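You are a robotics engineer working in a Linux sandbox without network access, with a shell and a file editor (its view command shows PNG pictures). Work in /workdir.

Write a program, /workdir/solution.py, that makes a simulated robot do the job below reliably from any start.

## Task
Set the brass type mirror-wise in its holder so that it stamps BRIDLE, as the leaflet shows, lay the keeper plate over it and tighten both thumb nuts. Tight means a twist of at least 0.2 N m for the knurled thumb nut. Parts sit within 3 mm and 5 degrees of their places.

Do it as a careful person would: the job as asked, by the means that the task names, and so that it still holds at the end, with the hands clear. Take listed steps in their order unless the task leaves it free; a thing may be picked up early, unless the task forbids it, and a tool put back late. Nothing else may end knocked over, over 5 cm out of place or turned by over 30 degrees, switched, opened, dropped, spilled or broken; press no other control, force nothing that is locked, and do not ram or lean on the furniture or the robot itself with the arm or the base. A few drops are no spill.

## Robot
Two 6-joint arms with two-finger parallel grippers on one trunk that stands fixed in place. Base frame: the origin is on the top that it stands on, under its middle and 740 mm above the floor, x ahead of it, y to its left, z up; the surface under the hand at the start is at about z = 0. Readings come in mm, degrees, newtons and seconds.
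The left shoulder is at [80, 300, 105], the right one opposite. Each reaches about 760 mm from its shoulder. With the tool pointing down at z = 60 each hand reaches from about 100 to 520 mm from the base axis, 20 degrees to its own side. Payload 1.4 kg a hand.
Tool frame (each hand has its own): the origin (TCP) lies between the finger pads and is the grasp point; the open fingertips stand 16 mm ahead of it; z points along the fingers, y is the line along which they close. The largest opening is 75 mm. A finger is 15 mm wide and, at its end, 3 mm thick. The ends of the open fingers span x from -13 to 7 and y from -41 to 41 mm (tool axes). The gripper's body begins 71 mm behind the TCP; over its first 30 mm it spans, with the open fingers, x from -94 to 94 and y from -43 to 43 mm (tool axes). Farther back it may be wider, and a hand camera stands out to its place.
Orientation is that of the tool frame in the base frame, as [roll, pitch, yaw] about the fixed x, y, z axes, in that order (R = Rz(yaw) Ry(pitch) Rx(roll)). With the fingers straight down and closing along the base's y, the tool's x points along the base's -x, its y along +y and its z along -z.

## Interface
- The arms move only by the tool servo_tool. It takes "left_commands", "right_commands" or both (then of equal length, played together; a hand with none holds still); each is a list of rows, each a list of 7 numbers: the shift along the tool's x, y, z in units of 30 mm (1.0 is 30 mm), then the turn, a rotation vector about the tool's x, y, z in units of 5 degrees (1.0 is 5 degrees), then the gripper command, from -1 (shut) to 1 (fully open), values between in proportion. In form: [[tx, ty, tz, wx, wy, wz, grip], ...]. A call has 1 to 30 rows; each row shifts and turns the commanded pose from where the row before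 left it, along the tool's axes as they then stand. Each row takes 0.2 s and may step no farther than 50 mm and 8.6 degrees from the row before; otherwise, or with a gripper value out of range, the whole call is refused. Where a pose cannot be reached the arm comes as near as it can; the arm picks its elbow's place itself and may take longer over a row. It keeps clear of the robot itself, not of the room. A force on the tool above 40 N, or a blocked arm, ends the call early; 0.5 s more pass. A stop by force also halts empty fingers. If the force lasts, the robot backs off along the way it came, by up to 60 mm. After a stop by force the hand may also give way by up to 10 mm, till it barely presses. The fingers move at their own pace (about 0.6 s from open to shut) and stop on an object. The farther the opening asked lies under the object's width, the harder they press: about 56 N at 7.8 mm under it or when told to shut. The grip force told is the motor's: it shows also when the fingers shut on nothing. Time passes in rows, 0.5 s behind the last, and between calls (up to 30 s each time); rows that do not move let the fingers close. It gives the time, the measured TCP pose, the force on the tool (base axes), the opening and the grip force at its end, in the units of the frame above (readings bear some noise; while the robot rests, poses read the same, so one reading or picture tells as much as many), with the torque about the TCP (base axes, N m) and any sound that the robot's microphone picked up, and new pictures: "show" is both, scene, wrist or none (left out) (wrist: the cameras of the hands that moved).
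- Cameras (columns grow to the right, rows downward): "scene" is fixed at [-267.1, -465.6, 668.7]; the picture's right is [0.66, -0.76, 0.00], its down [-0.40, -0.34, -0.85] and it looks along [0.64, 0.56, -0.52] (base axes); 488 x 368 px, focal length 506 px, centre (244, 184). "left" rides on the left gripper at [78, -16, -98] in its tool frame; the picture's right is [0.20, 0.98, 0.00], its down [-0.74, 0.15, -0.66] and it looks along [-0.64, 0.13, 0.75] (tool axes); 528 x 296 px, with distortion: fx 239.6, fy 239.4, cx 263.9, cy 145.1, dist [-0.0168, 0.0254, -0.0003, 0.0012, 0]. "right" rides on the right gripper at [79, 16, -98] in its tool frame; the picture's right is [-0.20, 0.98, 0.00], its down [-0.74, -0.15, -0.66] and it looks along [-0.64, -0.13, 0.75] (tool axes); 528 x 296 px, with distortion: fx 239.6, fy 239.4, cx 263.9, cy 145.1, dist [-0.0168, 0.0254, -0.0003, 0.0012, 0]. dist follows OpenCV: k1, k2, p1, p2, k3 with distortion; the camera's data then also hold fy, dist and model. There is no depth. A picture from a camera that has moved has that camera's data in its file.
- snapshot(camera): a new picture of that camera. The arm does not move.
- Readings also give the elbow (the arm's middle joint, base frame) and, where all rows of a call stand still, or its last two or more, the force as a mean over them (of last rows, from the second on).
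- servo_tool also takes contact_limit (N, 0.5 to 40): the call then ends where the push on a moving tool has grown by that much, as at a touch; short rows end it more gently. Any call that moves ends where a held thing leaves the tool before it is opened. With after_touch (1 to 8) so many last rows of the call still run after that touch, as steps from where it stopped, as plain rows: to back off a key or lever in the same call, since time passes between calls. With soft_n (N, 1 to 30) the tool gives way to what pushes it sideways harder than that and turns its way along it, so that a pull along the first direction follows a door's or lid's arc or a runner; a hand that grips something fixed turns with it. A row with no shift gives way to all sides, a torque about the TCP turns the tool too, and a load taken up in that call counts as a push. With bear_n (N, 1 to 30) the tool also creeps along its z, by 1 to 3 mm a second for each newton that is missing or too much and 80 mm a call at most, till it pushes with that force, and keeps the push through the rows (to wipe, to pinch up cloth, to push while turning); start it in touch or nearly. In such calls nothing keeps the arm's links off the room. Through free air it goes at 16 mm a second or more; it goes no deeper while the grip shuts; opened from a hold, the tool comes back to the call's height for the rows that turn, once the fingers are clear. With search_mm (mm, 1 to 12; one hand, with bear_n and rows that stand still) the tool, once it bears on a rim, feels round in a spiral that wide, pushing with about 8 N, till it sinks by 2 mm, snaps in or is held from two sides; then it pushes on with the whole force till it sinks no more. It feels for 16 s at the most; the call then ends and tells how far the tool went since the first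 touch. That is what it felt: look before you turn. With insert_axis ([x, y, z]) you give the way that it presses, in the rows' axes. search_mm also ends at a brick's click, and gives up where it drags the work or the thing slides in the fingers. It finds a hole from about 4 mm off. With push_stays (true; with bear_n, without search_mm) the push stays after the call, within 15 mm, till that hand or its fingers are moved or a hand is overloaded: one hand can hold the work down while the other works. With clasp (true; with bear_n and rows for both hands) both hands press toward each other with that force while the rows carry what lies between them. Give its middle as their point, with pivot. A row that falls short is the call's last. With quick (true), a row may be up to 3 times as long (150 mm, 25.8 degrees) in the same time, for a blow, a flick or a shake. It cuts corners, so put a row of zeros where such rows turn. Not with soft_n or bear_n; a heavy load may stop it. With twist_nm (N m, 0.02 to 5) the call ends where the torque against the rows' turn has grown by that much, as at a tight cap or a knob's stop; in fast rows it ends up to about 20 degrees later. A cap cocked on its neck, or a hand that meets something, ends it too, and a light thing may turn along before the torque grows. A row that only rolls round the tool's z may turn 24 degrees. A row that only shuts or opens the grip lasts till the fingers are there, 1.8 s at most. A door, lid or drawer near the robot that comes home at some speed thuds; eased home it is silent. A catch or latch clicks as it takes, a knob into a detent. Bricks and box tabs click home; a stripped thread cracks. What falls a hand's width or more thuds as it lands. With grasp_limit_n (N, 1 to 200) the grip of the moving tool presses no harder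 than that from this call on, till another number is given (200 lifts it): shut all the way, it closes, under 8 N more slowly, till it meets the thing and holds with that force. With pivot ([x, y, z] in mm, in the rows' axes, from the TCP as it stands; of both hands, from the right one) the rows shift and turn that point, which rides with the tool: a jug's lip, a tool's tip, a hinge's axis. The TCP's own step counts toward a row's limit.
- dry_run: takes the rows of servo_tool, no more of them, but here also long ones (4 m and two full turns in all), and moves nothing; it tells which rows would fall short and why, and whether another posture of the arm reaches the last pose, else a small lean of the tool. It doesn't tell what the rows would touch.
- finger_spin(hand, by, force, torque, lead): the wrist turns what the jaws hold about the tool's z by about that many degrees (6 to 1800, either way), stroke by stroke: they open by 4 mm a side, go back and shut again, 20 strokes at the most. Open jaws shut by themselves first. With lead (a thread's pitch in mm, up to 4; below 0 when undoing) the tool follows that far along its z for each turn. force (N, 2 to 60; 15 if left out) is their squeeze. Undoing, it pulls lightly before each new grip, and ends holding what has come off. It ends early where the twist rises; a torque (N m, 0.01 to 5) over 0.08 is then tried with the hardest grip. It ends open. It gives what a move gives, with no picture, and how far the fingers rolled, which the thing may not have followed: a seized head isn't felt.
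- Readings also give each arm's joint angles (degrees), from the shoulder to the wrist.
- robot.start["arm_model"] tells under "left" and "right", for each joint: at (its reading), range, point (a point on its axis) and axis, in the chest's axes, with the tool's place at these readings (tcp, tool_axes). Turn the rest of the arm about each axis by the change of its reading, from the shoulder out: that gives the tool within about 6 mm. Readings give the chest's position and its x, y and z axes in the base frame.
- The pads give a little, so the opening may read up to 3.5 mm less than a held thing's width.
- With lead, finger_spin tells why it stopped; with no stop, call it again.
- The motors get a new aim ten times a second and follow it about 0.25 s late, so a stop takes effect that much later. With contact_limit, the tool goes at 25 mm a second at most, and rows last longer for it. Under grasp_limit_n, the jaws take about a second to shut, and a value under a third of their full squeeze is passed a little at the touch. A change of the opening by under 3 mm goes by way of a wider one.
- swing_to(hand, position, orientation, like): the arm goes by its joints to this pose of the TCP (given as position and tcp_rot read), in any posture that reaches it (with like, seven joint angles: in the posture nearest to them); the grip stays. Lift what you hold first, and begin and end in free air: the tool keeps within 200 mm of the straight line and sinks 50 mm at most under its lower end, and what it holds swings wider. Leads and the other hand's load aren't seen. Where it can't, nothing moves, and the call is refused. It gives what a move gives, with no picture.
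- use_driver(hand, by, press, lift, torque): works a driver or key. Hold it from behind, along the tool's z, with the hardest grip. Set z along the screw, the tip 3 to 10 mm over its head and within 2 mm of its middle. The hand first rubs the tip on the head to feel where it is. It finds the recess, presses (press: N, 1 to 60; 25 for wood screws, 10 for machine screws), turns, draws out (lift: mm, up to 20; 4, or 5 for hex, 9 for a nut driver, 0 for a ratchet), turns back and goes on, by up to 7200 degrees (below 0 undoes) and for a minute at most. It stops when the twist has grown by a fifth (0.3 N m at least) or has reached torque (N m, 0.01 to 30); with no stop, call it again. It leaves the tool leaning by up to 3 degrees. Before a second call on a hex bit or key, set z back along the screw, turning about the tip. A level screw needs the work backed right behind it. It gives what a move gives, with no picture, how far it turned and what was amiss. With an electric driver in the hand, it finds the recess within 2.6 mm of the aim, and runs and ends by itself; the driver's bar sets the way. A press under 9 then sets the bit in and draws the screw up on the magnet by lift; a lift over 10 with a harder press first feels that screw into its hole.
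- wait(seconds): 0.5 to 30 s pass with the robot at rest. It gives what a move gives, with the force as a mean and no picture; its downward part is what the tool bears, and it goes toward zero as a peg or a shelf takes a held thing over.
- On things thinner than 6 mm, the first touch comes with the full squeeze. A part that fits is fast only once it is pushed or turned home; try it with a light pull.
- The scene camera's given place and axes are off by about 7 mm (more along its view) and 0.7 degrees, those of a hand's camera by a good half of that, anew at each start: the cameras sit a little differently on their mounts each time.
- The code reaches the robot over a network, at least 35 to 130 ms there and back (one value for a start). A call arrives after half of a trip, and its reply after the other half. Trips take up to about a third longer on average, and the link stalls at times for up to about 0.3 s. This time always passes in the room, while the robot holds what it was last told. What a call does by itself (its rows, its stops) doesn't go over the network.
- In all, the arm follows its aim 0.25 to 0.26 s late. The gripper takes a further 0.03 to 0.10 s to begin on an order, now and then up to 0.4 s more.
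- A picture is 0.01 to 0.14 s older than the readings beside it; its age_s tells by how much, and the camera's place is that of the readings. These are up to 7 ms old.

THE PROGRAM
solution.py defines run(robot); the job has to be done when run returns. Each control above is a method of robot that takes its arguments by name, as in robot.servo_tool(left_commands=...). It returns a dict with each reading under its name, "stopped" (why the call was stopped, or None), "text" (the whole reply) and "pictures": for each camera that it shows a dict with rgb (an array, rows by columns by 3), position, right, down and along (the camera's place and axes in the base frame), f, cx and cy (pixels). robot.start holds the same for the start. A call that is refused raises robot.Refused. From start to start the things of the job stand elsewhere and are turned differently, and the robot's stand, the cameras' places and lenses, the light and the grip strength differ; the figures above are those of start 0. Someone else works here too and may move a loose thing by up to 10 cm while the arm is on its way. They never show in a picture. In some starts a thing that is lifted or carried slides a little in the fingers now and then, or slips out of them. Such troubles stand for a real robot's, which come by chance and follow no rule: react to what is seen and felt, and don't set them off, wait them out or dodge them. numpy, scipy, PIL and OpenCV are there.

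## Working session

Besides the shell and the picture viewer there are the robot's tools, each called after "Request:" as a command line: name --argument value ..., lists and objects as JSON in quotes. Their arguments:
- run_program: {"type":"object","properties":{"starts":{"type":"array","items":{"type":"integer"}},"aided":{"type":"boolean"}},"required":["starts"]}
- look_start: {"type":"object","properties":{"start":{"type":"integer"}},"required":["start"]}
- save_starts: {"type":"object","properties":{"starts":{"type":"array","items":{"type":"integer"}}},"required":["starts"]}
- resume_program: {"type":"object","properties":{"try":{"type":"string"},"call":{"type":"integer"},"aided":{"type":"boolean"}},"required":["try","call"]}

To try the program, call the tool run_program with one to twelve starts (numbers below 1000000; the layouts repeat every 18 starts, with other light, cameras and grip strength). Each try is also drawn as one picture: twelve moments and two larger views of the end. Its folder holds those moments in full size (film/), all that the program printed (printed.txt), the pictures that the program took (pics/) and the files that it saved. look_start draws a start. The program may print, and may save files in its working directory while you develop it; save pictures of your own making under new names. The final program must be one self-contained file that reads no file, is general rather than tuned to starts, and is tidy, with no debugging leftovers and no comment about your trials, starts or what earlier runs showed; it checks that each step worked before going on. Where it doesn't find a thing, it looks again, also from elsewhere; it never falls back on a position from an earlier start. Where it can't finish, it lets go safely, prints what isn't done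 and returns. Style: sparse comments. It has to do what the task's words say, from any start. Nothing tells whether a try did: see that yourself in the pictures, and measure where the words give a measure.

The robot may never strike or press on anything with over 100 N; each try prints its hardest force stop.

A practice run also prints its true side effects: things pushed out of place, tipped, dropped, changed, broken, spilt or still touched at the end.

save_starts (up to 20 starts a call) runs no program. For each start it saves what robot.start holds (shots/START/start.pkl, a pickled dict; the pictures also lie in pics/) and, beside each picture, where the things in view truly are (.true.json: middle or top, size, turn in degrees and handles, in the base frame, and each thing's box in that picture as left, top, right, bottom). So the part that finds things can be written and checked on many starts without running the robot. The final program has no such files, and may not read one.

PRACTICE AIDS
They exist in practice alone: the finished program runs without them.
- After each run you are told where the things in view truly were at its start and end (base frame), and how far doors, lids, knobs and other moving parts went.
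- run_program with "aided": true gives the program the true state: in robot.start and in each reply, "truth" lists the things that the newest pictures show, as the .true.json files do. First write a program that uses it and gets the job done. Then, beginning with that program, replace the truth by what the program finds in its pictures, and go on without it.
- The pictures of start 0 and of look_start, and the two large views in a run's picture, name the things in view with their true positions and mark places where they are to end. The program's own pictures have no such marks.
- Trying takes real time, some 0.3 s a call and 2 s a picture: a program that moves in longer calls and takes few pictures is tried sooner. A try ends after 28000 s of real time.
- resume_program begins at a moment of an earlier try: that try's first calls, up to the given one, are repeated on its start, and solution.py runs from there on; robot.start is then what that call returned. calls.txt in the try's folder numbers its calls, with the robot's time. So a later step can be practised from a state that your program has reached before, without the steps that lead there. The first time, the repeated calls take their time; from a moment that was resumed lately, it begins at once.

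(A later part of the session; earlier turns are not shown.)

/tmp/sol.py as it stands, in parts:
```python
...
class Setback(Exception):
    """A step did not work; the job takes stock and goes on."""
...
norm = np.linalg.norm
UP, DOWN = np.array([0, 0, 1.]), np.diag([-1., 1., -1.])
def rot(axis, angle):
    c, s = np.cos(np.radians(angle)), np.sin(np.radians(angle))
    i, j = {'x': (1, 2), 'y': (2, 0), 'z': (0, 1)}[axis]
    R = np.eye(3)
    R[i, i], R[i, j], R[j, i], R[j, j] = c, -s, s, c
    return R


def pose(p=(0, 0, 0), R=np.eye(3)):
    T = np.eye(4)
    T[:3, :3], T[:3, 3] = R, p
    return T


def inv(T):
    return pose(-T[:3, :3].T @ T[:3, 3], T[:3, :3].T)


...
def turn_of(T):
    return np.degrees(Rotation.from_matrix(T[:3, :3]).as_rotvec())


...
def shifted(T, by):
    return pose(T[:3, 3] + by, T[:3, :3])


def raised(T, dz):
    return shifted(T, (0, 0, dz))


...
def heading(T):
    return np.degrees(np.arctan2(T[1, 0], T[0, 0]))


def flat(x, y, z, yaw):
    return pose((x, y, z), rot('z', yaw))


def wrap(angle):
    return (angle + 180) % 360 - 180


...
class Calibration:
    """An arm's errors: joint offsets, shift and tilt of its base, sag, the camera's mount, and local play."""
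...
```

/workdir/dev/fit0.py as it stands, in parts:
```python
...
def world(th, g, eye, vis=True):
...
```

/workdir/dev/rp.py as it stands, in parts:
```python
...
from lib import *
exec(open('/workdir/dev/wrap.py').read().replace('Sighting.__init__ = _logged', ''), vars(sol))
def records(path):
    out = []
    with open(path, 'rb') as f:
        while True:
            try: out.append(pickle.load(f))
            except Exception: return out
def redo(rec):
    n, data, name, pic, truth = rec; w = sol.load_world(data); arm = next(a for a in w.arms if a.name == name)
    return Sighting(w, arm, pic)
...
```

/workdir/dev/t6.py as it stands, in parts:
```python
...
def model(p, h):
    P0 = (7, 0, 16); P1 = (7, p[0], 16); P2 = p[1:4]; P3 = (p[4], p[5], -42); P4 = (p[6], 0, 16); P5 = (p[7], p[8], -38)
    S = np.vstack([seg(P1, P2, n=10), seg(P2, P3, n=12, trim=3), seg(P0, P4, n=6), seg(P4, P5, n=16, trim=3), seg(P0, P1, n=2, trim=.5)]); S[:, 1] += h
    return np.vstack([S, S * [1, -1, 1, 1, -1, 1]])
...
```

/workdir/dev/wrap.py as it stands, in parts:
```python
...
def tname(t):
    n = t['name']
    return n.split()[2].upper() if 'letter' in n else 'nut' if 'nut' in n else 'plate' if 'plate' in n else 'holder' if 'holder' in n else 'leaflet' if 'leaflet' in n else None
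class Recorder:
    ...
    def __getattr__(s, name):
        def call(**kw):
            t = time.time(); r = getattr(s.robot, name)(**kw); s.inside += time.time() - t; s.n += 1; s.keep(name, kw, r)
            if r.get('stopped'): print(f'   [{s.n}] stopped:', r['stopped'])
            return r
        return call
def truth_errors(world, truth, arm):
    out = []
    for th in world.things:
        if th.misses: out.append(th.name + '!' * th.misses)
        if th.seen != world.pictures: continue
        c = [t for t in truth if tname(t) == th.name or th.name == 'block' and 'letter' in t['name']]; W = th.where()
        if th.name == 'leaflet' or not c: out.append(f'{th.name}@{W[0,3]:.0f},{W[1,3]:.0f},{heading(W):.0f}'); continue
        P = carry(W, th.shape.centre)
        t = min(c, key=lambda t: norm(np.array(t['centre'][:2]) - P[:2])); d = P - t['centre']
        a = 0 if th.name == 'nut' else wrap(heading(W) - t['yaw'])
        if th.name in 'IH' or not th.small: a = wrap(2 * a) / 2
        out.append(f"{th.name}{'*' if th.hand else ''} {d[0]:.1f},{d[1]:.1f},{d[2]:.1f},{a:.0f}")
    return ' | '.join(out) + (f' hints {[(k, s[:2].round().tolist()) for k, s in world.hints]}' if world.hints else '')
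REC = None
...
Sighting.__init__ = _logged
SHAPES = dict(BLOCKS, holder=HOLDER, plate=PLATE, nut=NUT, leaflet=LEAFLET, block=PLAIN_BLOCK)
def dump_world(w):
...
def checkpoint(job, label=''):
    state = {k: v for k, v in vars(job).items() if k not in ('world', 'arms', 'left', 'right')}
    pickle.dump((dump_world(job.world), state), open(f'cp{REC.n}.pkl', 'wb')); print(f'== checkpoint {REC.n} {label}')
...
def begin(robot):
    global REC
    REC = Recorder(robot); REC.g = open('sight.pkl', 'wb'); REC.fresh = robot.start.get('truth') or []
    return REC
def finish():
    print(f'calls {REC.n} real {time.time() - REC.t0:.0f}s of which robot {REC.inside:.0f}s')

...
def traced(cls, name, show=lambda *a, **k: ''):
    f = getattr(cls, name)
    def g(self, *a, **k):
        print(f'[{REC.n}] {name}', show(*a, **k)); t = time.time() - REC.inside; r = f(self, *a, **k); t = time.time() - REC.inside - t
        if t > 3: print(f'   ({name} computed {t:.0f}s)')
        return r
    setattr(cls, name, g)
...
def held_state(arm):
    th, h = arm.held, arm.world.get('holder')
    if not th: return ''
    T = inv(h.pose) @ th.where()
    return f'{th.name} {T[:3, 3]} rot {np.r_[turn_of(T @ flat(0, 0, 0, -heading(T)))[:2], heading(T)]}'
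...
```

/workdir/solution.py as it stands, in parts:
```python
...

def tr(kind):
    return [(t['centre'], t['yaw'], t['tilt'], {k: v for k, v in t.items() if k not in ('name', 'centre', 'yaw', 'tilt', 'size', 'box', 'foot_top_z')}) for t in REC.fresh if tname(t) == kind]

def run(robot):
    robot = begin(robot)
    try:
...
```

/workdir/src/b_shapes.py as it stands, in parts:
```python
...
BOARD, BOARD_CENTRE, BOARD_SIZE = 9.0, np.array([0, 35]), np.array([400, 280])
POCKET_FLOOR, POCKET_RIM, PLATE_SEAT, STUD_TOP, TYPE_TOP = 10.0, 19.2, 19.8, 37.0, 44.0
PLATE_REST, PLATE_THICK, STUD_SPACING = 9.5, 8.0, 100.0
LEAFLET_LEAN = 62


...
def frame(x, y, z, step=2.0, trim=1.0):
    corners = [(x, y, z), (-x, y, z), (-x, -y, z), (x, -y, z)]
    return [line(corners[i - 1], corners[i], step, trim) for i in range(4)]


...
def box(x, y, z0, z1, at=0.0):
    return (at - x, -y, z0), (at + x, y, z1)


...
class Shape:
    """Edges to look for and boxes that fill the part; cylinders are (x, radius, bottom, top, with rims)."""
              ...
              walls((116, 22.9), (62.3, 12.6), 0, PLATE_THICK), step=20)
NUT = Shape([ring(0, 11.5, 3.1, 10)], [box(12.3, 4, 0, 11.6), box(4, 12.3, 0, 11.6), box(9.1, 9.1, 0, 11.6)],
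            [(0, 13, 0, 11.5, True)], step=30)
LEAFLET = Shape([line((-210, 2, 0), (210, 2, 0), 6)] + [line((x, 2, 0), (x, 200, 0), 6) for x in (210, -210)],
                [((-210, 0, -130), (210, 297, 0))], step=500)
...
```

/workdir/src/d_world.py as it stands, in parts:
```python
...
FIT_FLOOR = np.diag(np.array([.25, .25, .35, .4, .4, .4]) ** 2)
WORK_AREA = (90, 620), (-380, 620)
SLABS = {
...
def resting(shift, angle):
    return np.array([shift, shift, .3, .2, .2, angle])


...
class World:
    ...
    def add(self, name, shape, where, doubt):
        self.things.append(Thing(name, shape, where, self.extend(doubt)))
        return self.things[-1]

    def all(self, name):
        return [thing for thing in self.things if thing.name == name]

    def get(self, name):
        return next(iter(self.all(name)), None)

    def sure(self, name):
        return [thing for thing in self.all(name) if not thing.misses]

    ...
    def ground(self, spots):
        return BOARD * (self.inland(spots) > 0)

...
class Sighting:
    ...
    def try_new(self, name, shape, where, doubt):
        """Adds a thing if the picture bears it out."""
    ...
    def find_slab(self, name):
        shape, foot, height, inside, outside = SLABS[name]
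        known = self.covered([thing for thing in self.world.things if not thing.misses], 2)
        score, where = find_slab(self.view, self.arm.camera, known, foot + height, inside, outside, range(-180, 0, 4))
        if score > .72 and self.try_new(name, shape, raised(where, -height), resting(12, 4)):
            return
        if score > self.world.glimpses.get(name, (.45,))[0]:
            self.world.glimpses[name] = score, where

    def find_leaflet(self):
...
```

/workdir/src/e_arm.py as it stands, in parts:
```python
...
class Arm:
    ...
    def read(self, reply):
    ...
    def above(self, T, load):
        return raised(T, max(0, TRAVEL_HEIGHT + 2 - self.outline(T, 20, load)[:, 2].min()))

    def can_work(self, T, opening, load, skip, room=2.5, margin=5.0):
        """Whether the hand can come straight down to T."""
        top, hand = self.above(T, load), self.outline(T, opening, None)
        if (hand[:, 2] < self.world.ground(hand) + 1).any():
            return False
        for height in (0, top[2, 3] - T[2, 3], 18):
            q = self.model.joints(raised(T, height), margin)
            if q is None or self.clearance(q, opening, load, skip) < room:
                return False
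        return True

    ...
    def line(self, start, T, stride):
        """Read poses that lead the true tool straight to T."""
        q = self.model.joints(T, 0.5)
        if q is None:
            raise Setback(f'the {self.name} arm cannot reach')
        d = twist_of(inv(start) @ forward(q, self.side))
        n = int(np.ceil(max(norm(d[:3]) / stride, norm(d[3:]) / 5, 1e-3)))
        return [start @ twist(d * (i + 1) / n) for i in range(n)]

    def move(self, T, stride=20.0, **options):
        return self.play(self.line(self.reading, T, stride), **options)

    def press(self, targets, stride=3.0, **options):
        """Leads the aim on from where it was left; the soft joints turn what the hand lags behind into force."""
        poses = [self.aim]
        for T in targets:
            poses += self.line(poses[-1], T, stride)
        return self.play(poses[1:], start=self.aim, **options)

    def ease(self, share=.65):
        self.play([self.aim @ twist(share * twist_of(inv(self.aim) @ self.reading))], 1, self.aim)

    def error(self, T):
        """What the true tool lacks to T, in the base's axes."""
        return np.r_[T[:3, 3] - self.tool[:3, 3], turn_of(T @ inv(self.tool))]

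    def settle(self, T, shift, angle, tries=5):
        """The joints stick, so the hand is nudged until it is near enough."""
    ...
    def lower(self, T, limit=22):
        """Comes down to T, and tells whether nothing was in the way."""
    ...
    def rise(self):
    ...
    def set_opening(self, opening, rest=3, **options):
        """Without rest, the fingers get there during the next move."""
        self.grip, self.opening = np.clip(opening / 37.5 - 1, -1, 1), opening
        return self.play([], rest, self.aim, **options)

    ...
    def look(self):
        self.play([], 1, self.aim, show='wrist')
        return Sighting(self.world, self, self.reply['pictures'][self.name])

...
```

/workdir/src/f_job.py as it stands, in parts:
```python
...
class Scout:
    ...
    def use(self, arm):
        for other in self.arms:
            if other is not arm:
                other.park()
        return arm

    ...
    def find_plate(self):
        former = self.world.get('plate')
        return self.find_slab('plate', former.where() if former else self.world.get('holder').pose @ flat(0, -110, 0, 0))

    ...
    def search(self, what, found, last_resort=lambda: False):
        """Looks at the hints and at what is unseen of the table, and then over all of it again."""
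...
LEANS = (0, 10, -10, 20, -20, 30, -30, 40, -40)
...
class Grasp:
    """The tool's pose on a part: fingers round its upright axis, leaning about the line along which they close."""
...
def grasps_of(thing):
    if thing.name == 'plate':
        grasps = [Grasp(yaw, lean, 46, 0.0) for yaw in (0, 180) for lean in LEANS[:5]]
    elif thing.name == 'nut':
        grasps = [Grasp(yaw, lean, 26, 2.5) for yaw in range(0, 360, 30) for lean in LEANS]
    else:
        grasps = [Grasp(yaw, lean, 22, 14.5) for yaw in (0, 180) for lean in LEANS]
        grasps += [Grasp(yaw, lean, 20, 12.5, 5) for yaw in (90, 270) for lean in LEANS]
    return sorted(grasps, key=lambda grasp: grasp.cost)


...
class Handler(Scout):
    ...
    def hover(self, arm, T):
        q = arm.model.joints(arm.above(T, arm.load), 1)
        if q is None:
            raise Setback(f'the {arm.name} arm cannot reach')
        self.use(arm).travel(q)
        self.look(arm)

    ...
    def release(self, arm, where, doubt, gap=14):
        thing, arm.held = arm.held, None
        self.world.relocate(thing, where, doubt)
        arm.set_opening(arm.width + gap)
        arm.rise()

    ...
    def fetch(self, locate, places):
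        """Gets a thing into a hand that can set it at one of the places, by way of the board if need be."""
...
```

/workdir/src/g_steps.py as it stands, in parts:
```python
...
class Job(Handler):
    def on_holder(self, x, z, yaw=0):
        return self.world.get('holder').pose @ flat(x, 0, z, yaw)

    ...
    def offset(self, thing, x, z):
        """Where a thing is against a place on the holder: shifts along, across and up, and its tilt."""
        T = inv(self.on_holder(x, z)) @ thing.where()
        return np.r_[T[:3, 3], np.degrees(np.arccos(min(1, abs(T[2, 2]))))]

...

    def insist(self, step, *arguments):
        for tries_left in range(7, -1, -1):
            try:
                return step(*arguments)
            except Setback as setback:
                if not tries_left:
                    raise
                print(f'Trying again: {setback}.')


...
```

```bash
cd /workdir; python3 - <<'E'
p='src/b_shapes.py'; s=open(p).read()
s=s.replace('''PLATE_REST, PLATE_THICK, STUD_SPACING = 9.5, 8.0, 100.0
''','''PLATE_REST, PLATE_THICK, STUD_SPACING = 9.5, 8.0, 100.0
NUT_START, NUT_SEAT, PITCH = 34.0, 28.0, 1.0
''')
s=s.replace('''NUT = Shape(''','''RESTS = Shape([edge + (x, 0, 0, 0, 0, 0) for x in (80, -80) for z in (0, 9.8) for edge in frame(6, 30, z, 3)],
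              [box(6, 30, 0, 9.8, x) for x in (80, -80)], step=20)
NUT = Shape(''')
open(p,'w').write(s)
p='src/d_world.py'; s=open(p).read()
s=s.replace('''        if score > .72 and self.try_new(name, shape, raised(where, -height), resting(12, 4)):
            return
        if score > self.world.glimpses.get(name, (.45,))[0]:''','''        moved = name == 'plate' and self.world.get('rests')
        found = score > .72 and self.try_new(name, shape, raised(where, -height), ASKEW if moved else resting(12, 4))
        if found and name == 'plate' and not moved:
            self.world.add('rests', RESTS, raised(found.pose, -PLATE_REST), resting(3, 1))
        if not found and score > self.world.glimpses.get(name, (.45,))[0]:''')
s=s.replace('''WORK_AREA =''','''ASKEW = np.array([12, 12, 10, 4, 4, 4])
WORK_AREA =''')
open(p,'w').write(s)
p='src/f_job.py'; s=open(p).read()
s=s.replace("Grasp(yaw, lean, 46, 0.0)","Grasp(yaw, lean, 46, 3)").replace("Grasp(yaw, lean, 26, 2.5)","Grasp(yaw, lean, 26, 3)")
open(p,'w').write(s)
p='src/g_steps.py'; s=open(p).read()
s=s.replace('''    def insist(self''','''    def work_down(self, arm, aim, floor, reach, sway):
        """Presses the held part down toward floor, circling while it catches; tells whether it got there."""
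        def height():
            return self.offset(arm.held, 0, 0)[2]

        arm.aim = arm.reading
        for _ in range(6):
            before = height()
            arm.press([aim(0, 0, max(before - 14, floor - 6), 0)])
            if height() < floor + 1.2:
                return True
            if height() > before - 4:
                depth = height() - 5
                arm.press([aim(*rot('z', phase)[:2, 0] * reach, depth, sway * np.sin(np.radians(1.5 * phase)))
                           for phase in range(0, 720, 45)] + [aim(0, 0, depth, 0)], 6)
                if height() > before - 4:
                    return False
        return False

    def lay_plate(self):
        arm, place = self.fetch(self.find_plate, lambda: [self.on_holder(0, PLATE_SEAT, yaw) for yaw in (0, 180)])
        plate, yaw = arm.held, heading(place) - heading(self.on_holder(0, 0))

        def aim(along, across, z, spin):
            return self.on_holder(along + .3, z) @ flat(0, across, 0, yaw + spin) @ inv(plate.pose)

        self.hover(arm, aim(0, 0, PLATE_SEAT, 0))
        for _ in range(4):
            arm.settle(aim(0, 0, TYPE_TOP + 5, 0), 1.2, .6)
            self.look(arm)
            arm.settle(aim(0, 0, TYPE_TOP + 1, 0), .7, .35)
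            if self.work_down(arm, aim, PLATE_SEAT + 1.5, 3, 1):
                arm.ease()
                self.release(arm, self.on_holder(0, PLATE_SEAT, yaw), np.array([1, 1, 1, 1, .5, .6]))
                return self.look(arm)
            arm.ease(1)
            arm.move(raised(arm.tool, TYPE_TOP + 8 - self.offset(plate, 0, 0)[2]), 6)
        raise Setback('the plate did not go down over the type')

    def nut_on(self, x):
        return next((nut for nut in self.world.all('nut') if not nut.hand and norm(self.offset(nut, x, NUT_SEAT + 3)[:3]) < 7), None)

    def loose_nut(self, x):
        def loose():
            return [nut for nut in self.world.sure('nut') if nut is not self.nut_on(-x)]

        self.search('a nut', loose)
        return min(loose(), key=lambda nut: (not nut.hand, norm(self.offset(nut, x, 0)[:2])))

    def set_nut(self, x):
        arm, place = self.fetch(lambda: self.loose_nut(x), lambda: [self.on_holder(x, NUT_START, yaw) for yaw in range(0, 360, 15)])
        nut, yaw = arm.held, heading(place) - heading(self.on_holder(0, 0))

        def aim(along, across, z, spin):
            return self.on_holder(x + along, z) @ flat(0, across, 0, yaw + spin) @ inv(nut.pose)

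        self.hover(arm, aim(0, 0, NUT_START, 0))
        for _ in range(4):
            arm.settle(aim(0, 0, STUD_TOP + 7, 0), 2, 1.5)
            self.look(arm)
            arm.settle(aim(0, 0, STUD_TOP + 2, 0), .9, 1)
            if self.work_down(arm, aim, NUT_START - 1.3, 3.5, 0) and norm(self.offset(nut, x, 0)[:2]) < 3:
                arm.ease()
                self.release(arm, self.on_holder(x, NUT_START), resting(1, .1), 16)
                return self.look(arm)
            arm.ease(1)
            arm.move(raised(arm.tool, 10), 6)
        raise Setback('the nut did not go onto its stud')

    def plan_stroke(self, x):
        """The arm, the grasp and the run of headings that turn a nut on this stud farthest in one go."""
        skip, options = [self.nut_on(x), self.world.get('plate'), self.world.get('holder')], []
        for lean, arm in itertools.product(LEANS, self.arms):
            if options and max(options)[0] > 160:
                break
            grasp = Grasp(0, lean, 26, 4.5)
            free = [arm.can_work(self.on_holder(x, NUT_SEAT, -yaw) @ grasp.pose, 42, None, skip, 2, 6) for yaw in range(0, 360, 8)]
            for start in np.flatnonzero(np.array(free) & ~np.roll(free, 1)):
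                length = np.argmin(np.roll(free, -start))
                options.append((8 * length - abs(lean), len(options), arm, grasp, -8 * (start + np.arange(length))))
        if not options or len(max(options)[4]) < 4:
            raise Setback('no hand has room to turn the nut')
        return max(options)[2:]

    def tighten(self, x):
        nut = self.nut_on(x)
        arm, grasp, yaws = self.plan_stroke(x)

        def aim(yaw):
            return flat(*nut.pose[:3, 3], heading(self.on_holder(0, 0)) + yaw) @ grasp.pose

        self.use(arm).rise()
        arm.set_opening(42, 0)
        self.hover(arm, aim(yaws[0]))
        arm.settle(arm.above(aim(yaws[0]), None), 2.5, 2)
        arm.lower(raised(aim(yaws[0]), 4))
        for stroke in range(3 + 3600 // np.ptp(yaws)):
            self.look(arm)
            arm.settle(aim(yaws[0]), 1.5, 2)
            arm.aim = arm.reading
            arm.set_opening(0, 5, grasp_limit_n=self.squeeze)
            if abs(arm.opening - 26) > 2.5:
                arm.set_opening(42, grasp_limit_n=200)
                raise Setback('the nut was not caught on its stud')
            rest = arm.moment[2]
            arm.press([aim(yaw) for yaw in yaws], 12, rest=1)
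            twist = arm.moment[2]
            print(f'stroke {stroke} rest {rest} twist {twist} F {arm.force} err {arm.error(aim(yaws[-1]))} open {arm.opening} {arm.reply[arm.name + "_finger_force"]} z {self.offset(nut, x, 0)[:3]}', [l for l in arm.reply['text'].split('\\n') if 'sound' in l])
            arm.set_opening(42, grasp_limit_n=200)
            if twist > .25:
                return arm, grasp, yaws, aim
            nut.pose = raised(nut.pose, -min(PITCH * np.ptp(yaws) / 360, self.offset(nut, x, NUT_SEAT)[2]))
            arm.press([aim(yaw) for yaw in yaws[::-1]], 12)
        raise Setback('the nut does not get tight')

    def insist(self''')
open(p,'w').write(s)
p='src/e_arm.py'; s=open(p).read()
s=s.replace("n = int(np.ceil(max(norm(d[:3]) / stride, norm(d[3:]) / 5, 1e-3)))","n = int(np.ceil(max(norm(d[:3]) / stride, norm(d[3:]) / min(8.5, 3 + stride / 2), 1e-3)))")
s=s.replace("(hand[:, 2] < self.world.ground(hand) + 1)","(hand[:, 2] < self.world.ground(hand) + 2)")
open(p,'w').write(s)
p='dev/wrap.py'; s=open(p).read()
s=s.replace("leaflet=LEAFLET,","leaflet=LEAFLET, rests=RESTS,")
s=s.replace("+ (f' hints {[(k, s[:2].round().tolist()) for k, s in world.hints]}' if world.hints else '')","+ (' hints ' + ' '.join(f'{k[0]}{s[0]:.0f},{s[1]:.0f}' for k, s in world.hints) if world.hints else '')")
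s=s.replace("if r.get('stopped'): print(f'   [{s.n}] stopped:', r['stopped'])","""if r.get('stopped'): print(f'   [{s.n}] stopped:', r['stopped'])
            extra = [k for k in r if not k.startswith(('left_', 'right_', 'chest', 'left joints', 'right joints')) and k not in ('stopped', 'text', 'pictures', 'truth', 'time_s')]
            if extra: print(f'   [{s.n}] extra:', {k: r[k] for k in extra})""")
s+='''
def tr(kind):
    return [(t['centre'], t['yaw'], t['tilt']) for t in REC.fresh if tname(t) == kind]
traced(Job, 'plan_stroke')
'''
open(p,'w').write(s)
E
cat > dev/x5.py <<'E'
_look = Scout.look
def _llook(self, arm):
    r = _look(self, arm)
    if getattr(self, 'watch', None): print('      true', self.watch, tr(self.watch), tr('holder'), held_state(arm))
    return r
Scout.look = _llook
def run(robot):
    robot = begin(robot)
    try:
        job = Job(robot); job.squeeze = 20
        for arm in job.arms: arm.set_opening(0)
        job.find_slab('holder', flat(420, 110, BOARD, -90)); job.find_leaflet(); job.find_plate()
        job.watch = 'plate'; job.insist(job.lay_plate); checkpoint(job, 'plate')
        job.watch = 'nut'
        x = 100 if job.world.get('holder').pose[0, 3] > 390 else -100
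        job.insist(job.set_nut, x); checkpoint(job, 'nut')
        arm, grasp, yaws, aim = job.insist(job.tighten, x); checkpoint(job, 'tight'); print(arm.name, grasp.cost, yaws)
        job.look(arm)
        for force in (10, 20, 30, 42, 60):
            k = len(yaws) - 6
            arm.press([aim(yaw) for yaw in yaws[::-1][:6]], 12); arm.settle(aim(yaws[k]), 1.5, 2); arm.aim = arm.reading
            arm.set_opening(0, 5, grasp_limit_n=force); print('force', force, arm.reply[arm.name + '_finger_force'], arm.moment)
            for yaw in yaws[k + 1:]:
                arm.press([aim(yaw)], 12, rest=1); print('    twist', arm.moment[2], 'lag', arm.error(aim(yaw))[5])
            arm.set_opening(42, grasp_limit_n=200); job.look(arm)
    except Exception: traceback.print_exc(file=sys.stdout)
    finish()
E
python3 dev/build.py dev/wrap.py dev/x5.py; cd dev; cat > t15.py <<'E'
from rp import *
R=records('/workdir/runs/014_start5/sight.pkl'); S=redo(R[19]); w=S.world
job=sol.Job.__new__(sol.Job); job.world=w; job.arms=w.arms
h=w.get('holder')
for c in ((415,135),(465,85),(365,135),(465,135)):
    d=np.r_[np.array(c)-h.pose[:2,3],0]
    for t in w.things: t.pose=shifted(t.pose,d)
    for a in w.arms: a.model=Calibration(a.side,a.model.drawn_mount,a.model.errors*0)
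    for x in (100,-100):
        t=time.time(); arm,g,y=sol.Job.__dict__['plan_stroke'](job,x) if 0 else job.plan_stroke.__closure__[0].cell_contents(job,x) if 0 else [c.cell_contents for c in sol.Job.plan_stroke.__closure__ if callable(c.cell_contents) and getattr(c.cell_contents,'__name__','')=='plan_stroke'][0](job,x)
        print(c,x,arm.name,g.cost,turn_of(g.pose@pose(R=DOWN)).round(),np.ptp(y),round(time.time()-t,1))
E
python3 t15.py
```

```text
(415, 135) 100 left 10 [  0. -10.   0.] 184 0.1
(415, 135) -100 left 0 [0. 0. 0.] 224 0.1
(465, 85) 100 right 30 [  0. -30.   0.] 136 0.3
(465, 85) -100 left 10 [  0. -10.   0.] 216 0.1
(365, 135) 100 left 0 [0. 0. 0.] 224 0.1
(365, 135) -100 left 0 [0. 0. 0.] 232 0.1
(465, 135) 100 left 30 [  0. -30.   0.] 144 0.4
(465, 135) -100 left 10 [  0. -10.   0.] 216 0.2
```

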